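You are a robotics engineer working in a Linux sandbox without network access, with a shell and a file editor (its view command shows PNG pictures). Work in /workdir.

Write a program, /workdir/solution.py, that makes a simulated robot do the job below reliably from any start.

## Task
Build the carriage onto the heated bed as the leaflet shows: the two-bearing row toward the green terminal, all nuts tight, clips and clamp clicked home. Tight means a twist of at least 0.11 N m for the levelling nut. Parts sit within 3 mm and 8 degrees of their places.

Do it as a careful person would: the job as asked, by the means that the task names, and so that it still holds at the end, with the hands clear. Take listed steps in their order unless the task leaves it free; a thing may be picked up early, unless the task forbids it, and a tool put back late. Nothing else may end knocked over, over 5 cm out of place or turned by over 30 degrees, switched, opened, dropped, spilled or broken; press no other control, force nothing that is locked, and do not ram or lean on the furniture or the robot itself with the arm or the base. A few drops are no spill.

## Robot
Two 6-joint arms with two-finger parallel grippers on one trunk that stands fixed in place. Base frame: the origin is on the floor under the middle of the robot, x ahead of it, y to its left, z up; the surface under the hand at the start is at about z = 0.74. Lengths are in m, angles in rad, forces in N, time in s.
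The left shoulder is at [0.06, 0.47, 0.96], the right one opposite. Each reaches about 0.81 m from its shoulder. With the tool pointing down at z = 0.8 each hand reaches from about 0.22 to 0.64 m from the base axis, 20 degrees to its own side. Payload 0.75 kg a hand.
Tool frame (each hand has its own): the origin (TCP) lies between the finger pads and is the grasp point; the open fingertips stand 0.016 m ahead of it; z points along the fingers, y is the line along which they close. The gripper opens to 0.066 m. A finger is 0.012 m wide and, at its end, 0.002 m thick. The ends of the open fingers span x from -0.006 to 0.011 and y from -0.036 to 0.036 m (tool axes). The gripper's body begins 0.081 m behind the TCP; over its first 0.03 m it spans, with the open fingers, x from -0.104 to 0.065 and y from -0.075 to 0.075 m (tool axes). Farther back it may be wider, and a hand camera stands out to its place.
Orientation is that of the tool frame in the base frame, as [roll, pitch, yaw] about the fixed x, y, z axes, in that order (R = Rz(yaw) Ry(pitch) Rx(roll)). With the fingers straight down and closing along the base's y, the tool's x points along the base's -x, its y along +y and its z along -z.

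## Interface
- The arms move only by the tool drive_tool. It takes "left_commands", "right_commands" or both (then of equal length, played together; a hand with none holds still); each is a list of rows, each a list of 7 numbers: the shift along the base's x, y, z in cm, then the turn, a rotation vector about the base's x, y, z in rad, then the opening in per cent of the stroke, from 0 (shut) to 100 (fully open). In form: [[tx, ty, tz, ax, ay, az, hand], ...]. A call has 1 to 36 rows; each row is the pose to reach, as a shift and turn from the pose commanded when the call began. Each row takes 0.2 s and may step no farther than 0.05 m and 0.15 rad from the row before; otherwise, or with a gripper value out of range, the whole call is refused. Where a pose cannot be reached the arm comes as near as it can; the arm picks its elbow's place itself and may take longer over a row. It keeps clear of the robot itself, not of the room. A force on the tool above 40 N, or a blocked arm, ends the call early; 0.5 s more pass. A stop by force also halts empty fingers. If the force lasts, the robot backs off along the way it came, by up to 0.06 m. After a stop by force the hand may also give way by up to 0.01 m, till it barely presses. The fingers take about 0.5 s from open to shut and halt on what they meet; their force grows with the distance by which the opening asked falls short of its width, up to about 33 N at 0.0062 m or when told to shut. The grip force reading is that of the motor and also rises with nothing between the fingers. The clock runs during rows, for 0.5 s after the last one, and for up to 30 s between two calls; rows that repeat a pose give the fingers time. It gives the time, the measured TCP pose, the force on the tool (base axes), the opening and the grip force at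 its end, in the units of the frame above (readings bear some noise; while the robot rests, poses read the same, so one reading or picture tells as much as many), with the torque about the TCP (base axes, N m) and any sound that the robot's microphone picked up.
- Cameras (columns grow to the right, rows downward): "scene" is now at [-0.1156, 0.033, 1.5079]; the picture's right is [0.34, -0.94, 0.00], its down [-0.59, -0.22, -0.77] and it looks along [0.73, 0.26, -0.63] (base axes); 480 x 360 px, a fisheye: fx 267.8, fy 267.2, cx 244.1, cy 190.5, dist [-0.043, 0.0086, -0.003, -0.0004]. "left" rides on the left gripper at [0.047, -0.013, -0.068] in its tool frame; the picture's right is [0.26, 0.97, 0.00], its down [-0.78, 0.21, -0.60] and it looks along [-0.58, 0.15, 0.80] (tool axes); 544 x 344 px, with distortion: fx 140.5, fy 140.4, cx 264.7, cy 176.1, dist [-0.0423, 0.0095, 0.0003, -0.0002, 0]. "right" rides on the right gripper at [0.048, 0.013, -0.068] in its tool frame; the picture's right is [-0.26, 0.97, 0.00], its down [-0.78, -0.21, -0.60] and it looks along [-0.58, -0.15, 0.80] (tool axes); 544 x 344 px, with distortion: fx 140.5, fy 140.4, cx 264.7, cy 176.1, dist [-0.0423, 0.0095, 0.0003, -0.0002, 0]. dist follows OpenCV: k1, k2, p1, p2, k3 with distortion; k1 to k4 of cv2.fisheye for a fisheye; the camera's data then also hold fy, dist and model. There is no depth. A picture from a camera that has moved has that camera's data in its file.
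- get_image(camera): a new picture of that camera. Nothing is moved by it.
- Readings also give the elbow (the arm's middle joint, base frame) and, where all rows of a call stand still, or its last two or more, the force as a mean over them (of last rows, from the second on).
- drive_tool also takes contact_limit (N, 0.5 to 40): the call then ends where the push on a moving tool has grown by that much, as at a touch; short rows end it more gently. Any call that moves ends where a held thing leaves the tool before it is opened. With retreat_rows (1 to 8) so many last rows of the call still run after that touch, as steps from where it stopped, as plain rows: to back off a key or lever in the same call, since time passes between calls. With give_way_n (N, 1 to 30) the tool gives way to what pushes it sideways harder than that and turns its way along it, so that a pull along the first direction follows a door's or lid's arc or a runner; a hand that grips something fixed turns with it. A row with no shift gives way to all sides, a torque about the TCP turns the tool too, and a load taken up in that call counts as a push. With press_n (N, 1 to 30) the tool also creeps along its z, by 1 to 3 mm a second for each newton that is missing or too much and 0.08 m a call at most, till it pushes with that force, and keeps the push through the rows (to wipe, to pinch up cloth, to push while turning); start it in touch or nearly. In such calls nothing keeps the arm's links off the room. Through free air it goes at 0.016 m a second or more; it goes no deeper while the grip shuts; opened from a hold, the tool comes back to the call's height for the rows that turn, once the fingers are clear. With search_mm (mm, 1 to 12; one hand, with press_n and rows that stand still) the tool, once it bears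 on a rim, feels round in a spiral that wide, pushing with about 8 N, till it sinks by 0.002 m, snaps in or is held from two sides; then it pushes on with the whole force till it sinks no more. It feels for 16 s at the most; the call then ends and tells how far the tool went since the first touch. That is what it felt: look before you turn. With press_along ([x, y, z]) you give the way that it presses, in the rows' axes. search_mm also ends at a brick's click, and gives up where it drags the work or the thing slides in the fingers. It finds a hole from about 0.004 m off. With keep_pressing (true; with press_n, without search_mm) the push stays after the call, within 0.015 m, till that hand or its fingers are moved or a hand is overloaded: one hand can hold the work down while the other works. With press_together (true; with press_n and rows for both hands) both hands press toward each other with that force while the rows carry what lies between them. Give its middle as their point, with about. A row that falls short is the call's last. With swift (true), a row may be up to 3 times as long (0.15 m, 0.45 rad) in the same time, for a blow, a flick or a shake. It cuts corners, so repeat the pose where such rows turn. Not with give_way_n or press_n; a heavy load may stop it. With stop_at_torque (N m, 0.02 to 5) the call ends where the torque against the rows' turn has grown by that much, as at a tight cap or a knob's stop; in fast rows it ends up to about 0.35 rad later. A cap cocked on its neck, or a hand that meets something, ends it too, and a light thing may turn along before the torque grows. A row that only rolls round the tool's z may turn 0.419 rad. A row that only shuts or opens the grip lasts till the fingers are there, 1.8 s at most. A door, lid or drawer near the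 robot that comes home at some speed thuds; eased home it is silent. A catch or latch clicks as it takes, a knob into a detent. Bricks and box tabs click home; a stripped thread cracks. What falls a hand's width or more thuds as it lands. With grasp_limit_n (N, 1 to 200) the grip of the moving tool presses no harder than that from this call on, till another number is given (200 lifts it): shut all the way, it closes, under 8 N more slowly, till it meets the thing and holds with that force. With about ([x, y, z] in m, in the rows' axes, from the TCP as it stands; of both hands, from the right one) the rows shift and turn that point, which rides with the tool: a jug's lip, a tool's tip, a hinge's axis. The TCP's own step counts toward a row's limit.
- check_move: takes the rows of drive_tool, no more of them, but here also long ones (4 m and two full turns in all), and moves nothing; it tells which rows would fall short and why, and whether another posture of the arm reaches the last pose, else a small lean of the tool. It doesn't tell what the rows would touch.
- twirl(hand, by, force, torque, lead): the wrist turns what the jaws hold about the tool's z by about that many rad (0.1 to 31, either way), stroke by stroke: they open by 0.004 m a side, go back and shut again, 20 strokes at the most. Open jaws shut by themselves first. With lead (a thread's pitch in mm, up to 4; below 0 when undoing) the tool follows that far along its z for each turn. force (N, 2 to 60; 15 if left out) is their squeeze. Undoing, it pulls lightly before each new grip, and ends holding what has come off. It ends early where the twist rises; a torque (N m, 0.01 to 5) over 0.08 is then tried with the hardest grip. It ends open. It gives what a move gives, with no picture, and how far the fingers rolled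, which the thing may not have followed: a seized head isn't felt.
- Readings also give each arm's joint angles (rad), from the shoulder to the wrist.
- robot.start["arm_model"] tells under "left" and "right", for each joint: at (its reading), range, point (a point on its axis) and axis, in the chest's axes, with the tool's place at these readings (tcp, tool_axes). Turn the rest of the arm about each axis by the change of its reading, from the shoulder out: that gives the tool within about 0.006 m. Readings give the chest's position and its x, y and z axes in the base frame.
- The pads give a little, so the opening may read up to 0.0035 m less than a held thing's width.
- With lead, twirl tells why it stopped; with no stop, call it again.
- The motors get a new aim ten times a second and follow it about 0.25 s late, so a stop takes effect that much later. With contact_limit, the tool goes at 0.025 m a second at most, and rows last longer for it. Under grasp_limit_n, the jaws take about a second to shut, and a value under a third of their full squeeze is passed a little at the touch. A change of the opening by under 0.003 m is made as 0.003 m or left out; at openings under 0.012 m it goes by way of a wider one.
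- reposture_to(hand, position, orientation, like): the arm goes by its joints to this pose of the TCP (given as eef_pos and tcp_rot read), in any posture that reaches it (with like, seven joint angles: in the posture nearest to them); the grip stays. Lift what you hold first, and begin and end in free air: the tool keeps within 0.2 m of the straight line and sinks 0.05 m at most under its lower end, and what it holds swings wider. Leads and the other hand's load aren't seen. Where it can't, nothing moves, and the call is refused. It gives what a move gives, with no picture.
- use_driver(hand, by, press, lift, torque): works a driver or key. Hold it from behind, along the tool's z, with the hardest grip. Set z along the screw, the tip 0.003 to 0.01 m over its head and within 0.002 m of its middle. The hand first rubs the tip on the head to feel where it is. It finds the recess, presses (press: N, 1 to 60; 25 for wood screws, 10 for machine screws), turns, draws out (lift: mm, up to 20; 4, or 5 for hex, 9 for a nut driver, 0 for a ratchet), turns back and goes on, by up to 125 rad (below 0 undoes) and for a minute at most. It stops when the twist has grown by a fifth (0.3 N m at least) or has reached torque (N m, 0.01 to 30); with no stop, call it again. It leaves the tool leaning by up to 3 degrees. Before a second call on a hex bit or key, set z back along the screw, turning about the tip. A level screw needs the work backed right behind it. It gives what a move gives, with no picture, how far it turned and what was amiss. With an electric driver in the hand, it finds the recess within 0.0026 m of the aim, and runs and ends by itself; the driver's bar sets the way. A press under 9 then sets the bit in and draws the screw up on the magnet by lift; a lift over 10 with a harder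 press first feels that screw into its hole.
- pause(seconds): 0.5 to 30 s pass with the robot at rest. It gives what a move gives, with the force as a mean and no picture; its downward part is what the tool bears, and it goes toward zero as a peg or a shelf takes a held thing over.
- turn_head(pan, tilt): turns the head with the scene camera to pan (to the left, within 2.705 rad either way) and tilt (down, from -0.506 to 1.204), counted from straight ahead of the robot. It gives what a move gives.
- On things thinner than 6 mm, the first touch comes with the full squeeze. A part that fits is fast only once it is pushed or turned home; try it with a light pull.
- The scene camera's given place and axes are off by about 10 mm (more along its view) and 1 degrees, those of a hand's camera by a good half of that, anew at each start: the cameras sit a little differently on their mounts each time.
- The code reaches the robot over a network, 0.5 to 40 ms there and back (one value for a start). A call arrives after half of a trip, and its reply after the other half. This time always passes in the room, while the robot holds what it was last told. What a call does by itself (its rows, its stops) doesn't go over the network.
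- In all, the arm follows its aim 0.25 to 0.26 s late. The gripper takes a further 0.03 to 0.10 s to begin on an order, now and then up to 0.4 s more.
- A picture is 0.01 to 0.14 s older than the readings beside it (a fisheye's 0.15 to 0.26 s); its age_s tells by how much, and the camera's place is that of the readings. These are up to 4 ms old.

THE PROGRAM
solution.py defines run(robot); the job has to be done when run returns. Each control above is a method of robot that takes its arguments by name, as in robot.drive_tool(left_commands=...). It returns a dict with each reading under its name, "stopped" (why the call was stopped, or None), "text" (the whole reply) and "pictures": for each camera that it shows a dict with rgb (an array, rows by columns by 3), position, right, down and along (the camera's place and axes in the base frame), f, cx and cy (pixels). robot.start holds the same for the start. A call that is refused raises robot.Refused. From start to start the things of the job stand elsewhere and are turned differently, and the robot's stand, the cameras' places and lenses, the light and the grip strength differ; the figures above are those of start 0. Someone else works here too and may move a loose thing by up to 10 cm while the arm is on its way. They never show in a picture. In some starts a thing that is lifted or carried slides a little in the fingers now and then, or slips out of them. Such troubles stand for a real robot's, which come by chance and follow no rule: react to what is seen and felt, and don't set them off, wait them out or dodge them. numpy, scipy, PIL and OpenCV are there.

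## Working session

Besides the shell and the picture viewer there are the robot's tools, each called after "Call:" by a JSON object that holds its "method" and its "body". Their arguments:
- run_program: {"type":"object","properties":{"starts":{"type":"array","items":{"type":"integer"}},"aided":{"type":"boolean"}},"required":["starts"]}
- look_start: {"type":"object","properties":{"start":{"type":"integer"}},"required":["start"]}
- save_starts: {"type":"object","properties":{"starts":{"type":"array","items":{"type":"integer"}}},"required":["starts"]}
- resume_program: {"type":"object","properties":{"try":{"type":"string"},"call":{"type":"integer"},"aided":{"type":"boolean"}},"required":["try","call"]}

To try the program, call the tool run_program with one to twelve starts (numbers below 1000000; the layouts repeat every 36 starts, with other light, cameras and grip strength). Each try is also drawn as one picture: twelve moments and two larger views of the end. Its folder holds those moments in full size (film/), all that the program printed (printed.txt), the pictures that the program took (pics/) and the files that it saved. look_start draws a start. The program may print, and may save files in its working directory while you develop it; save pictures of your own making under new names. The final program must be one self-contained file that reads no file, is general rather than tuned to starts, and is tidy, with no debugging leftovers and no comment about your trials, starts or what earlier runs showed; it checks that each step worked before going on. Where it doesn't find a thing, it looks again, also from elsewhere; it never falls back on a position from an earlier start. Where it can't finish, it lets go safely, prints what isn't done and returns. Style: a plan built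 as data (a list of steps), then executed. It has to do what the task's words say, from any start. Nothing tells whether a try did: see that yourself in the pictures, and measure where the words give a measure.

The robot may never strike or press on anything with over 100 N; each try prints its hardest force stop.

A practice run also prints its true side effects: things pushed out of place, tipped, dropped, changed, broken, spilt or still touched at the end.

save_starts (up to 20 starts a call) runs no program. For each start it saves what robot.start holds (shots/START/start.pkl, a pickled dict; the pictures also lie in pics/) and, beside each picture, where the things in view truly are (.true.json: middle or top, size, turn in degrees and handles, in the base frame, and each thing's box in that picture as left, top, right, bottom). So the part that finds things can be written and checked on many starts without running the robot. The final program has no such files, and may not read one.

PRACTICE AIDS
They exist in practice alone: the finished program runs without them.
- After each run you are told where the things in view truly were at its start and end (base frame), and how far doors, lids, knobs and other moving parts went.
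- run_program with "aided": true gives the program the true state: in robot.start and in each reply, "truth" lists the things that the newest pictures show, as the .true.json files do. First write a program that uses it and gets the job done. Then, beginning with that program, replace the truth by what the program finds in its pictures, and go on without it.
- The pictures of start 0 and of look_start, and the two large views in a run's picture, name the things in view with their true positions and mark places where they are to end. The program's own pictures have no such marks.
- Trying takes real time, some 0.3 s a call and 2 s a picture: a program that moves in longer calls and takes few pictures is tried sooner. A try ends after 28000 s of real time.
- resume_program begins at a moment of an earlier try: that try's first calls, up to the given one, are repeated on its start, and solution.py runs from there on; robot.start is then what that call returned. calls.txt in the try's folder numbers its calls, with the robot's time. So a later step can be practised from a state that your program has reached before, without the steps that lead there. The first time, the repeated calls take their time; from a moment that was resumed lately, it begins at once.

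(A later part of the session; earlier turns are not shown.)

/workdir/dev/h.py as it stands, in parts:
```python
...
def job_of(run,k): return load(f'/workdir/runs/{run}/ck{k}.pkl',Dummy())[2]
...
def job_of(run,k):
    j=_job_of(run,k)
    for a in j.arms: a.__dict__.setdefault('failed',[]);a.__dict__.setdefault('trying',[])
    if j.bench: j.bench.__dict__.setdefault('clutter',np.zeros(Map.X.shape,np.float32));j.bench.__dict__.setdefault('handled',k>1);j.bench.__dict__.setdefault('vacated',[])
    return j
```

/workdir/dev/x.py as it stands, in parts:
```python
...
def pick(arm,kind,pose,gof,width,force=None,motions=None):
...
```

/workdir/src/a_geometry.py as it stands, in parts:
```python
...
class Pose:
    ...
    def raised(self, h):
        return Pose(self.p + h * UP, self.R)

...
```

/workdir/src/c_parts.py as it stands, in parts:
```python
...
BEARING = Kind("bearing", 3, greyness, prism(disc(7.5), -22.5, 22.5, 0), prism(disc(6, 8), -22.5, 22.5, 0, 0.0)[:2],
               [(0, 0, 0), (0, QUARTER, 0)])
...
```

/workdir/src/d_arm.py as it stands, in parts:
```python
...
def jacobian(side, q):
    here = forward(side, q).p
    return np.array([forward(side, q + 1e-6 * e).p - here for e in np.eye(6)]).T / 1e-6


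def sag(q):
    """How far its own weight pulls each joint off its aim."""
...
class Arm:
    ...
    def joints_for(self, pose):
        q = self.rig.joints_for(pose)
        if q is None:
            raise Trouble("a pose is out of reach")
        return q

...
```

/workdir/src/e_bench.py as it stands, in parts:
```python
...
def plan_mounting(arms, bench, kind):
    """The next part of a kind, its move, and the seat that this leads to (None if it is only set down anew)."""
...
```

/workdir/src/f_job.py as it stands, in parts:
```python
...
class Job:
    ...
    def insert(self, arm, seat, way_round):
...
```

View /tmp/m.png

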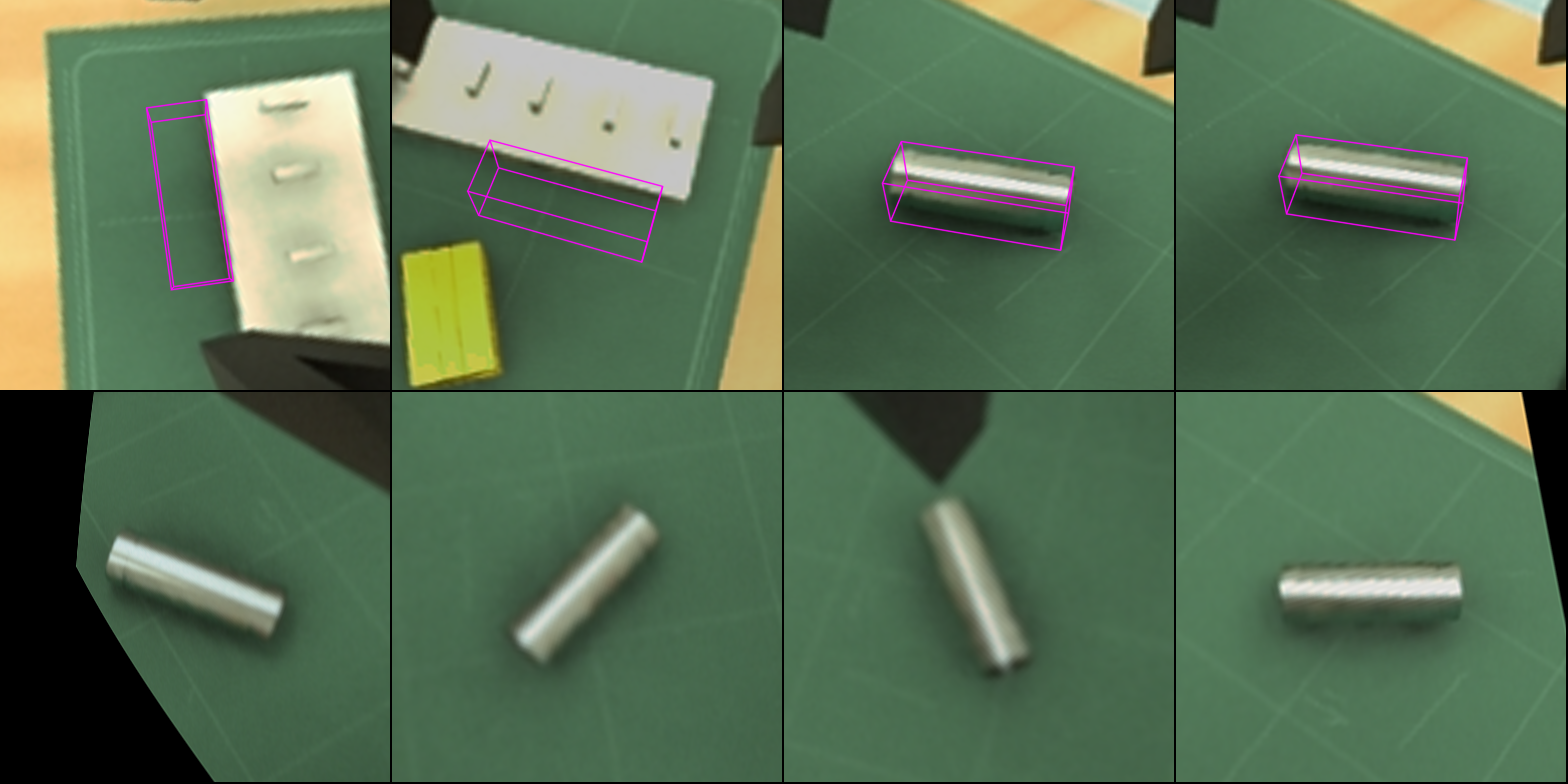

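```bash
cd /workdir && ls runs/050_start73 | head -40 | tr '\n' ' '; sed -n '600,606p;682,686p' runs/050_start73/calls.txt | cut -c1-260; cat > /tmp/t1.py <<'E'
import sys;sys.path.insert(0,'/workdir/dev')
from h import *
job=job_of('050_start73',15)
part,move,seat=plan_mounting(job.arms,job.bench,BEARING)
arm=move.arm;print(arm.side,move.cost,move.pick.p,move.pick.R[:,2],move.pick.R[:,0])
for h in (0.06,0.053,0.045,0.03,0.024,0.012,0.006,0): q=arm.joints_for(move.pick.raised(h));print(h,q,sag(q))
print(jacobian('left',q))
E
python3 /tmp/t1.py; grep -h " down . miss" runs/049_*/say.txt runs/050_*/say.txt | grep -v "set down" | sed 's/.*miss \[\([^]]*\)\].*/\1/' | awk '{z=$3; b=(z<-8)?"<-8":(z<-4)?"<-4":(z<-2)?"<-2":"ok"; c[b]++} END{for(k in c) print k,c[k]}'; grep -H " down . miss" runs/049_*/say.txt runs/050_*/say.txt | grep -v "set down" | awk -F'[][]' '{split($4,a," "); if (a[3]<-4) print}' | cut -c6-120
```

```text
calls.txt ck0.pkl ck1.pkl ck10.pkl ck11.pkl ck12.pkl ck13.pkl ck14.pkl ck15.pkl ck16.pkl ck2.pkl ck3.pkl ck4.pkl ck5.pkl ck6.pkl ck7.pkl ck8.pkl ck9.pkl film film.png looks.pkl pics printed.txt say.txt solution.py survey.pkl 600 979.9 s drive_tool
601 979.9 s get_image
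602 981.7 s drive_tool
603 983.2 s drive_tool
604 984.8 s drive_tool
605 986.5 s drive_tool
606 987.3 s drive_tool
682 1116.4 s drive_tool
683 1116.5 s get_image
684 1118.2 s drive_tool
685 1119.8 s drive_tool
686 1120.5 s drive_tool
left 0.6765958104324201 [ 0.3232 -0.0906  0.7666] [ 0.3819  0.0247 -0.9239] [0.922  0.0596 0.3827]
0.06 [-1.2809  1.141   0.4992  0.4784  1.4205  1.8096] [ 0.      0.0304  0.0095 -0.0047  0.0006 -0.0008]
0.053 [-1.281   1.1468  0.5111  0.4795  1.4042  1.8029] [ 0.      0.0304  0.0095 -0.0047  0.0006 -0.0008]
0.045 [-1.281   1.1546  0.5222  0.4809  1.3866  1.7956] [ 0.      0.0304  0.0095 -0.0047  0.0005 -0.0008]
0.03 [-1.2811  1.1726  0.5366  0.4835  1.3567  1.7831] [ 0.      0.0305  0.0094 -0.0046  0.0005 -0.0008]
0.024 [-1.2812  1.1809  0.5402  0.4845  1.3457  1.7785] [ 0.      0.0305  0.0094 -0.0046  0.0005 -0.0008]
0.012 [-1.2813  1.1992  0.5438  0.4866  1.3254  1.7699] [ 0.      0.0306  0.0094 -0.0046  0.0005 -0.0008]
0.006 [-1.2813  1.2092  0.544   0.4876  1.316   1.7659] [ 0.      0.0307  0.0094 -0.0046  0.0004 -0.0008]
0 [-1.2813  1.2197  0.543   0.4886  1.3072  1.7621] [ 0.      0.0307  0.0094 -0.0046  0.0004 -0.0008]
[[ 0.5638 -0.0534 -0.0669  0.1682 -0.0331  0.    ]
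 [ 0.2624  0.1793  0.2246  0.0321  0.1969  0.    ]
 [ 0.     -0.6153 -0.3131  0.0889 -0.0083  0.    ]]
<-2 57
<-4 12
ok 913
<-8 3
049_start32/say.txt:  [306] down r miss [-1.4 -1.2 -5.9] 0.7 F [-4.7 -4.7  3. ] w 0.0542
049_start32/say.txt:  [397] down r miss [-4.  -1.5 -4.5] 0.7 F [-11.   -7.6   4.4] w 0.054
049_start35/say.txt:  [177] down r miss [-2.5 -2.1 -5. ] 0.6 F [-0.1 -1.1  3.1] w 0.0199
049_start60/say.txt:  [815] down r miss [-2.5 -0.9 -4.1] 0.6 F [-4.5 -3.   3.2] w 0.0442
050_start72/say.txt:  [457] down r miss [-2.8 -0.3 -5.1] 0.9 F [-0.1 -0.1  3. ] w 0.0543
050_start73/say.txt:  [602] down l miss [-0.6 -2.  -5.6] 0.8 F [-4.  12.1  1.5] w 0.0598
050_start73/say.txt:  [603] down l miss [-1.9  2.4 -8.2] 0.9 F [ 1.2 -3.3  1.7] w 0.0598
050_start73/say.txt:  [604] down l miss [-0.8  0.2 -4.4] 0.3 F [-5.1 15.7  2.8] w 0.0598
050_start73/say.txt:  [684] down l miss [-0.4 -0.5 -9.5] 0.3 F [-1.9  5.8  2.6] w 0.0598
050_start73/say.txt:  [764] down l miss [  0.1   0.8 -11.3] 0.2 F [-1.   0.8  2.1] w 0.0598
050_start77/say.txt:  [336] down r miss [-4.4 -2.7 -5. ] 0.8 F [-2.7 -2.8  3.2] w 0.0538
050_start79/say.txt:  [234] down r miss [-1.4 -2.2 -4.8] 0.8 F [-1.2 -4.1  3.1] w 0.0302
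050_start81/say.txt:  [301] down r miss [-1.7 -1.1 -5.2] 0.7 F [-7.2 -6.4  3. ] w 0.054
050_start85/say.txt:  [355] down r miss [-2.1 -2.2 -6.1] 0.7 F [-18.7 -10.4   5.8] w 0.0543
050_start85/say.txt:  [356] down r miss [-2.8 -1.1 -7.1] 0.7 F [-22.2 -12.2   6.9] w 0.0543
```

```bash
cd /workdir && ls && wc -l src/*.py && cat src/e_bench.py
```

```text
build.py
dev
lay.py
old
pics
runs
shots
solution.py
src
src_bak1
src_bak2
src_bak3
src_bak4
start0
tl.py
   144 src/a_geometry.py
   290 src/b_pictures.py
   343 src/c_parts.py
   262 src/d_arm.py
   388 src/e_bench.py
   617 src/f_job.py
  2044 total
# ---------------------------------------------------------------- how each part is held and where it belongs

LEANS = [0, 0.2, -0.2, 0.4, -0.4, 0.6, -0.6, 0.72, -0.72]
ALL_ROUND = [k * QUARTER + lean for k in range(4) for lean in LEANS]
ALONG_X, ALONG_Y, ALONG_Z = rot_z(QUARTER), np.eye(3), rot_of((QUARTER, 0, 0))
WIDE, NARROW = 0.015, 0.007                                  # the fingers' extra opening to take and to let go
Grasp = namedtuple("Grasp", "tool width opening wide narrow")


def pinches(closing, width, height, leans, depth=lambda lean: 0, aside=0):
    """Tool poses in a part's frame, the fingertips that deep beyond a point at a height on its z axis."""
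    tools = [Pose((0, aside, height), closing @ rot_y(-lean) @ DOWN) @ Pose([0, 0, depth(lean)] - TIP)
             for lean in leans]
    opening = width + min(WIDE, 0.009 + width / 2)
    shapes = fingers(width, opening), fingers(width, width + NARROW)
    return [Grasp(tool, width, opening, *shapes) for tool in tools]


def down_to(below):
    """The depth at which a fingertip's lowest corner lies that far below the point."""
    return lambda lean: (below - 0.006 * abs(np.sin(lean))) / np.cos(lean)


def turns(axis, count, flip=None):
    rounds = [Pose(R=rot_of(np.multiply(axis, 2 * np.pi * k / count))) for k in range(count)]
    return rounds + ([Pose(R=rot_of(np.multiply(flip, np.pi))) @ pose for pose in rounds] if flip else [])


class Fitting:
    """How a kind of part is mounted. Its seats lie on a base; one that is off catches on a rim above its seat."""

    def __init__(self, base, seats, height, rim, symmetries, grasps, regrasps=(), force=200, clicks=False):
        self.base, self.rim, self.symmetries, self.force, self.clicks = base, rim, symmetries, force, clicks
        self.levels = [*np.arange(rim - 0.012, 0.004, -0.011), -0.001] if rim > 0.006 else []
        self.seats = [Pose(seat).raised(height) for seat in seats]
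        self.grasps, self.mounting = [*grasps, *regrasps], range(len(grasps))


MIDDLE = [np.zeros(3)]
NUT_TRAVEL, NUT_PITCH = 0.0048, 0.0007
FITTINGS = {
    SPACER: Fitting(BED, SCREWS, 0.009, 0.037, turns(UP, 16, (1, 0, 0)),
                    pinches(ALONG_Y, 0.015, 0, LEANS + [0.85], down_to(0.0055)),
                    pinches(ALONG_X, 0.015, 0.002, [0.95], down_to(0.0055), aside=-0.003)),
    PLATE: Fitting(BED, MIDDLE, 0.022, 0.018, [Pose()],
                   [grasp for closing in (ALONG_Y, rot_z(np.pi))
                    for grasp in pinches(closing, 0.004, 0.003, np.arange(-0.6, 0.65, 0.1), down_to(0.002))]),
    NUT: Fitting(BED, SCREWS, 0.036, 0.0095, turns(UP, 16),
                 pinches(ALONG_Y, 0.039, 0.0035, LEANS + [0.85], down_to(0.006)),
                 pinches(ALONG_X, 0.039, 0.0035, [0.95], down_to(0.006), aside=-0.003)
                 + pinches(ALONG_Y, 0.039, -0.002, [np.pi - 0.85, np.pi + 0.85], lambda lean: 0.005)),
    BEARING: Fitting(PLATE, CRADLES, 0.0115, 0.006, turns((1, 0, 0), 32, (0, 0, 1)),
                     pinches(ALONG_X, 0.045, 0, [0], lambda lean: -0.001),
                     pinches(ALONG_Y, 0.015, 0, [0, 0.3, 0.6, 0.85], down_to(0.004)), force=20),
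    CLIP: Fitting(PLATE, CRADLES, 0.012, 0.009, turns(UP, 2), pinches(ALONG_Y, 0.029, 0.003, ALL_ROUND),
                  pinches(ALONG_X, 0.014, 0.007, ALL_ROUND) + pinches(ALONG_Z, 0.024, 0, ALL_ROUND, aside=0.0125)
                  + pinches(ALONG_Z.T, 0.024, 0, ALL_ROUND, aside=0.0125), clicks=True),
    CLAMP: Fitting(PLATE, MIDDLE, 0.009, 0.006, turns(UP, 2), pinches(ALONG_X, 0.030, 0.002, ALL_ROUND),
                   pinches(ALONG_Y, 0.012, 0.002, ALL_ROUND) + pinches(ALONG_Z, 0.018, 0, ALL_ROUND)
                   + pinches(ALONG_Z.T, 0.018, 0, ALL_ROUND), clicks=True)}


# ---------------------------------------------------------------- what stands on the table

def slab(x0, x1, y0, y1, z=0):
    return np.c_[rectangle(x0, x1, y0, y1), np.full(4, z)] / 1000


BED_SLAB, REST_SLAB, RACK_SLAB = slab(-90, 90, -90, 90, 1), slab(-50, 50, -50, 50, -3), slab(-56, 56, -20, 20)
PLATE_SLABS = [slab(-57, 57, -47.5, 47.5), slab(57, 83, -83, 83), slab(-83, -57, -83, 83)]
BED_RIM, TERMINAL_BLOCK = outline(BED_SLAB, 0.01)[:, 0], cloud(prism(TERMINAL, 0, 11), 6)
BED_FIXTURES = [TERMINAL_BLOCK] + [slab(-2, 2, -2, 2, 37) + screw for screw in SCREWS]
CRADLE_BLOCKS = [slab(-26, 26, -4, 4, 9), slab(-10, 10, -14, 14, 9), slab(-10, 10, -10, 10, 13)]
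PLATE_FIXTURES = [slab(-7, 7, -2, 2, 6)] + [cradle + block for cradle in CRADLES for block in CRADLE_BLOCKS]
RACK_SEATS = [flat(x, 0, QUARTER, 0.0075) for x in (-0.04, 0, 0.04)]
RACK_RIBS = [seat @ slab(-6, 6, y - 3, y + 3) for seat in RACK_SEATS for y in (-11, 11)]
PLATE.points, PLATE.radius, PLATE.rests = np.concatenate(PLATE_SLABS) - 0.003 * UP, 0.118, [Pose()]


class Part:
    """A part of the carriage; `seat` is the number of the seat that it is mounted on."""

    def __init__(self, kind, pose, seat=None):
        self.kind, self.pose, self.seat = kind, pose, seat
        self.moves, self.inspected = 0, False
        self.turned, self.twists, self.stiff, self.tight = 0.0, [0.0], False, False

    @property
    def body(self):
        return self.pose @ self.kind.points

    @property
    def sunk(self):
        """How far a nut has gone down its screw."""
        return min(NUT_TRAVEL, self.turned * NUT_PITCH / (2 * np.pi))


def heights_of(solids):
    """The map of the tops of convex solids, each given by points."""
    heights = np.zeros(Map.X.shape, np.float32)
    for points in sorted(solids, key=lambda points: points[:, 2].max()):
        hull = cv2.convexHull(np.round(16 * cells(points)[:, ::-1]).astype(np.int32))
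        cv2.fillConvexPoly(heights, hull, float(points[:, 2].max()), cv2.LINE_4, 4)
    return heights


def room_around(solids):
    """The map of the distances to the nearest solid."""
    return cv2.distanceTransform((heights_of(solids) == 0).astype(np.uint8), cv2.DIST_L2, 5) * Map.STEP


class Bench:
    """What is known of the things on the table."""

    def __init__(self, mat):
        self.mat, self.bed, self.rest, self.rack, self.plate, self.parts = mat, None, None, None, None, []
        self.clutter, self.handled, self.vacated = np.zeros(Map.X.shape, np.float32), False, []

    def base(self, kind):
        return self.bed if FITTINGS[kind].base is BED else self.plate.pose

    def top_board(self):
        return (PLATE, self.plate.pose) if self.mounted(PLATE) else (BED, self.bed)

    def covers(self):
        """What hides the edges of the top board; the bed's do not show where it juts out over the table's edge."""
        if self.mounted(PLATE):
            return [part.body for part in self.mounted() if part.kind in (NUT, BEARING, CLIP, CLAMP)]
        rim = self.bed @ BED_RIM
        return [part.body for part in self.mounted()] + [self.bed @ TERMINAL_BLOCK, rim[~self.on_mat(rim, 0.015)]]

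    def seat(self, kind, number):
        return self.base(kind) @ FITTINGS[kind].seats[number]

    def loose(self, kind=None):
        return [part for part in self.parts if part.seat is None and kind in (None, part.kind)]

    def mounted(self, kind=None):
        return [part for part in self.parts if part.seat is not None and kind in (None, part.kind)]

    def missing(self, kind):
        return kind.count - sum(part.kind is kind for part in self.parts)

    def empty_seats(self, kind):
        return sorted(set(range(len(FITTINGS[kind].seats))) - {part.seat for part in self.mounted(kind)})

    def shift_base(self, board, pose):
        """Note that the bed or the mounted plate, and so all that is built on it, is at this pose."""
        change = pose @ (self.bed if board is BED else self.plate.pose).inv()
        change.R = rot_z(change.yaw)
        self.bed = change @ self.bed
        for part in self.mounted():
            part.pose = change @ part.pose

    def reseat(self):
        """Note that all that is mounted sits on its seat."""
        for part in sorted(self.mounted(), key=lambda part: part.kind is not PLATE):
            part.pose = self.seat(part.kind, part.seat).raised(-part.sunk)

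    def on_mat(self, points, margin=0.0):
        return (np.abs((self.mat.inv() @ points)[..., :2] - MAT_SIZE / 2) < MAT_SIZE / 2 + margin).all(-1)

    def slabs(self, without=None):
        return [self.bed @ BED_SLAB, self.rest @ REST_SLAB, self.rack @ RACK_SLAB,
                *(self.plate.pose @ points for points in PLATE_SLABS if self.plate is not without)]

    def solids(self, without=None, beside=None):
        """All solids, apart from one part and from the small ones that are centred on a point."""
        small = [self.bed @ points for points in BED_FIXTURES] + [self.rack @ points for points in RACK_RIBS]
        small += [self.plate.pose @ points for points in PLATE_FIXTURES if self.plate is not without]
        small += [part.body for part in self.parts if part not in (without, self.plate)]
        return self.slabs(without) + [points for points in small
                                      if beside is None or norm((points.mean(0) - beside)[:2]) > 0.008]

    def unclaimed(self, margin=0.005):
        """The map of the places where no known part lies."""
        return np.all([norm(Map.XY - part.pose.p[:2]) > part.kind.radius + margin
                       for part in self.parts if part.kind in KINDS] + [Map.X > 0], 0)

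    def overlaps(self, points):
        """Whether a body would lie partly within a known part."""
        tops = heights_of([part.body for part in self.parts if part.kind in KINDS])
        return (at(tops, points) > points[:, 2]).mean() > 0.08

    def note_clutter(self, mosaic, seen):
        """Mark what lies beside the mat and belongs to other work."""
        pale = (mosaic.min(2) > 130) & (np.ptp(mosaic, axis=2) < 60)
        odd = seen & ~pale & ~is_wood(mosaic) & ~self.on_mat(GRID, 0.035) & self.unclaimed(0.008)
        odd = cv2.erode((odd & ((self.mat.inv() @ GRID)[..., 0] > 0)).astype(np.float32), np.ones((3, 3)))
        self.clutter = (TABLE + 0.03) * cv2.dilate(odd, np.ones((7, 7)))


class Relief:
    """Judges how tight the room is for a gripper."""

    def __init__(self, bench, solids):
        heights = heights_of(solids)
        grown = [cv2.dilate(heights, cv2.getStructuringElement(cv2.MORPH_ELLIPSE, (n, n))) for n in (3, 9)]
        self.layers, self.to_mat = np.dstack([heights, *grown, bench.clutter]), bench.mat.inv()

    def crowding(self, tool, shape):
        body = (tool @ BODY) - 0.005 * UP
        points = np.r_[tool @ shape, body]
        touching, tight, near, clutter = (at(self.layers, points) - points[:, 2:]).max(0)
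        if touching > 0.002 or points[:, 2].min() < TABLE + 0.001:
            return np.inf
        x, y, z = (self.to_mat @ body).T
        beyond = np.maximum(x - MAT_SIZE[0], np.abs(y - MAT_SIZE[1] / 2) - MAT_SIZE[1] / 2 - 0.04)
        return (np.clip(tight / 0.004, 0, 1.2) + 0.3 * np.clip(near / 0.005, 0, 1)
                + 2 * (clutter > 0) + 8 * max(0, (2.5 * beyond - z).max()))


# ---------------------------------------------------------------- planning the moves of parts

Move = namedtuple("Move", "cost arm grasp pick place")
SIGHT = np.array([-0.47, 0, 0.88])                           # from a hand's camera to what the hand holds
DETOUR = 0.9                                                 # the cost of putting a part down on the way


def options(arms, relief, kind, pose, grasps=None, mounting=False):
    """For each arm and grasp that can serve a part at this pose, the least cost and the tool's pose."""
    fitting, found = FITTINGS[kind], {}
    steepest = 0.87 if fitting.clicks else 0.97
    turned = [pose @ symmetry for symmetry in fitting.symmetries]
    for number, frame in product(range(len(fitting.grasps)) if grasps is None else grasps, turned):
        grasp = fitting.grasps[number]
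        tool = frame @ grasp.tool
        if -tool.R[2, 2] < np.cos(steepest) or abs(tool.R[2, 1]) > 0.12:
            continue
        slant = (2 if kind is PLATE else 0.5) * (1 - tool.R[2, 2] ** 2)
        if mounting:
            slant += 0.6 * (1 - (tool.R[2] @ SIGHT) ** 2) + 2.5 * (kind is BEARING and -tool.R[2, 2] < 0.9)
        costs = {arm: arm.strain(tool) + slant for arm in arms}
        costs = {arm: cost for arm, cost in costs.items() if cost < found.get((arm, number), [np.inf])[0]}
        crowding = relief.crowding(tool, grasp.narrow if mounting else grasp.wide) if costs else np.inf
        for arm, cost in costs.items():
            if cost + crowding < found.get((arm, number), [np.inf])[0]:
                found[arm, number] = (cost + crowding, tool)
    return found


def ways_to_take(arms, bench, part):
    return options(arms, Relief(bench, bench.solids(None, part.pose.p)), part.kind, part.pose)


def ways_to_mount(arms, bench, kind, pose):
    return options(arms, Relief(bench, bench.solids(None, pose.p)), kind, pose, FITTINGS[kind].mounting, True)


def least(ways, others):
    """The ways and those of the others that cost less."""
    return {**ways, **{key: way for key, way in others.items() if way[0] < ways.get(key, [np.inf])[0]}}


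def cheapest(kind, picks, places):
    moves = [Move(picks[key][0] + places[key][0], key[0], FITTINGS[kind].grasps[key[1]], picks[key][1], places[key][1])
             for key in picks if key in places]
    return min(moves, key=lambda move: move.cost, default=Move(np.inf, None, None, None, None))


def free_spots(bench, part, keep_free):
    """Costs and places on the mat with room around them, spread out: a few for each arm and a few for both."""
    points = GRID[::5, ::5].reshape(-1, 3)
    room = at(room_around(bench.solids(part) + keep_free), points) - part.kind.radius
    reaches, spots = [norm((points - shoulder)[:, :2]) for shoulder in SHOULDER.values()], []
    free = bench.on_mat(points, -0.02) & (room > 0.012)
    for reach in [*reaches, np.max(reaches, 0)] * 4:
        costs = np.abs(points[:, 1]) + 4 * np.maximum(0, np.abs(reach - 0.45) - 0.08) + 15 * np.maximum(0, 0.04 - room)
        for i in np.flatnonzero(free)[np.argsort(costs[free])[:1]]:
            spots.append((0.5 * costs[i], points[i]))
            free &= norm(points - points[i]) > 0.05
    return spots


def plan_set_down(arms, bench, part, picks, places=None, keep_free=()):
    """The best move to a free spot; given places, the first of the best chain of moves that ends at one of them."""
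    kind, relief, stops = part.kind, Relief(bench, bench.solids(part)), []
    spots = [(0, bench.rest.p)] if kind is PLATE else free_spots(bench, part, list(keep_free))
    tumble = places and (FITTINGS[kind].clicks or kind is NUT and part.pose.R[2, 2] < 0)
    for (cost, spot), rest in product(spots, kind.rests[:2] if tumble else kind.rests[:1]):
        for turn in turns(UP, 1 if len(sliding(kind, rest)) == 2 else 4 if kind is PLATE else 12):
            pose = Pose(spot, turn.R @ (bench.rest.R if kind is PLATE else np.eye(3))) @ rest
            stops.append((DETOUR + cost, options(arms, relief, kind, pose)))
    chains = {}
    for _ in range(4):
        onward = least(places or {}, chains)
        for toll, there in stops:
            toll += cheapest(kind, there, onward).cost if places else 0
            chains = least(chains, {key: (cost + toll, tool) for key, (cost, tool) in there.items()})
    return cheapest(kind, picks, chains)


def plan_mounting(arms, bench, kind):
    """The next part of a kind, its move, and the seat that this leads to (None if it is only set down anew)."""
    parts, seats = bench.loose(kind), bench.empty_seats(kind)
    if not parts:
        raise Trouble(f"no {kind.name} is in sight")
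    picks = [ways_to_take(arms, bench, part) for part in parts]
    places = [ways_to_mount(arms, bench, kind, bench.seat(kind, seat)) for seat in seats]
    moves = [[cheapest(kind, a, b) for b in places] for a in picks]
    costs = np.array([[min(move.cost, 4) if a else 9 for move in row] for row, a in zip(moves, picks)])
    i, k = min(zip(*linear_sum_assignment(costs)), key=lambda pair: costs[pair])
    move, seat = moves[i][k], seats[k]
    if move.cost > DETOUR + 0.6 and picks[i] and places[k]:
        detour = plan_set_down(arms, bench, parts[i], picks[i], places[k])
        move, seat = (detour, None) if detour.cost + 0.3 * parts[i].moves < move.cost else (move, seat)
    if move.arm is None:
        raise Trouble(f"no way was found to move a {kind.name}")
    return parts[i], move, seat


# ---------------------------------------------------------------- planning where the bed is worked on

UPRIGHT_REACH = 0.59                                         # from a shoulder, with the fingers straight down
SCREW_GRASPS = (pinches(ALONG_Y, 0.004, 0.031, [0.4, 0.6, 0.8], down_to(0.006))
                + pinches(rot_z(np.pi), 0.004, 0.031, [-0.25, -0.45, -0.65], down_to(0.006)))
NUT_GRASPS = pinches(ALONG_Y, 0.039, 0.037, [0.2, 0.4, 0.6, 0.8], down_to(0.004))
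Haul = namedtuple("Haul", "path grasps tools")


def screw_reach(bed):
    return np.min([norm((bed @ SCREWS - shoulder)[:, :2]) for shoulder in SHOULDER.values()], 0)


def reserved(path):
    """What the bed sweeps on its path, and some room for the hands around its end."""
    return [pose @ BED_SLAB for pose in path] + [path[-1] @ slab(-98, 98, -98, 98)]


def in_the_way(bench, path):
    room = room_around(reserved(path))
    return [part for part in bench.loose() if part.kind not in (PLATE, BEARING)
            and at(room, part.body).min() < 0.01]


def screw_grips(arm, relief, points, grasps):
    """The costs, the grasps and the tool's poses for leading a screw's top along points."""
    grips = []
    for grasp, aside in product(grasps, (0.3, -0.3, 0.7, -0.7)):
        tools = [flat(*point[:2], arm.outward(points.mean(0)) + aside, point[2]) @ grasp.tool for point in points]
        grips.append((max(arm.strain(tool) + relief.crowding(tool, grasp.wide) for tool in tools[::4]), grasp, tools))
    return [grip for grip in grips if grip[0] < np.inf]


def gap_between(a, b):
    return cKDTree(a @ BODY).query(b @ BODY)[0].min()


def plan_haul(arms, bench):
    """A path for the bed to where every nut can be turned from above, with a screw for each hand to lead it by."""
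    bed, tall = bench.bed, np.concatenate(BED_FIXTURES)
    low_room = room_around([bench.rest @ REST_SLAB, bench.rack @ RACK_SLAB])
    hand_room = room_around([bench.rack @ slab(-40, 40, -20, 20)])
    high_room = room_around([bench.plate.pose @ points for points in PLATE_SLABS if bench.plate.seat is None])
    loose = np.array([part.pose.p for part in bench.loose() if part.kind not in (PLATE, BEARING)]).reshape(-1, 3)
    square, shares, hauls = bed.yaw - wrap(bed.yaw, QUARTER), np.linspace(0, 1, 13), []
    for x, y, turn in product(np.arange(0.33, 0.47, 0.01), np.arange(-0.14, 0.15, 0.01), np.arange(-0.6, 0.65, 0.1)):
        goal = flat(x, y, square + turn, bed.p[2])
        reach, overhang = screw_reach(goal).max(), -0.02 - (bench.mat.inv() @ (goal @ BED_SLAB))[:, 0].min()
        if reach > UPRIGHT_REACH or overhang > 0.045:
            continue
        for bend in (1, 0.6, 1.7, 0.35, 3):
            path = [flat(*(bed.p + (goal.p - bed.p) * [s ** max(1, bend), s ** max(1, 1 / bend), 0])[:2],
                         bed.yaw + s * wrap(goal.yaw - bed.yaw), bed.p[2]) for s in shares]
            gaps = np.array([min(at(low_room, pose @ BED_RIM).min(), at(high_room, pose @ tall).min())
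                             for pose in path])
            if (gaps >= np.minimum(0.008, gaps[0] - 0.002 + 0.01 * shares)).all():
                crowd = (np.min([np.abs(pose.inv() @ loose)[:, :2].max(1) for pose in path], 0) < 0.115).sum()
                hauls.append((2 * norm(goal.p - bed.p) + 0.5 * abs(wrap(goal.yaw - bed.yaw)) + 0.15 * crowd + 4 * abs(y)
                              + 25 * max(0, reach - 0.565) + 20 * max(0, overhang) + 30 * max(0, 0.02 - gaps[4:].min())
                              + 80 * max(0, 0.03 - at(hand_room, goal @ BED_RIM).min()), path))
                break
    relief = Relief(bench, [points for points in bench.solids() if (np.abs(bed.inv() @ points)[:, :2] > 0.093).any()])
    plate_picks = ways_to_take(arms, bench, bench.plate)
    for _, path in sorted(hauls, key=lambda haul: haul[0])[:60]:
        plate_places = options(arms, Relief(bench, []), PLATE, path[-1] @ FITTINGS[PLATE].seats[0])
        if bench.plate.seat is None and cheapest(PLATE, plate_picks, plate_places).cost > 2:
            continue
        tracks = [np.array([pose @ screw for pose in path]) for screw in SCREWS]
        grips = [[screw_grips(arm, relief, track, SCREW_GRASPS if seat in bench.empty_seats(NUT) else NUT_GRASPS)
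                  for seat, track in enumerate(tracks)] for arm in arms]
        pairs = [pair for i, k in product(range(4), repeat=2) for pair in product(grips[0][i], grips[1][k])
                 if (i - k) % 2 and ((tracks[i] - tracks[k])[:, 1] * arms[0].sign).min() > 0.06]
        for pair in sorted(pairs, key=lambda pair: pair[0][0] + pair[1][0]):
            _, grasps, tools = zip(*pair)
            if min(map(gap_between, tools[0][::4], tools[1][::4])) > 0.04:
                return Haul(path, grasps, tools)
    raise Trouble("no way was found to draw the bed nearer")
```

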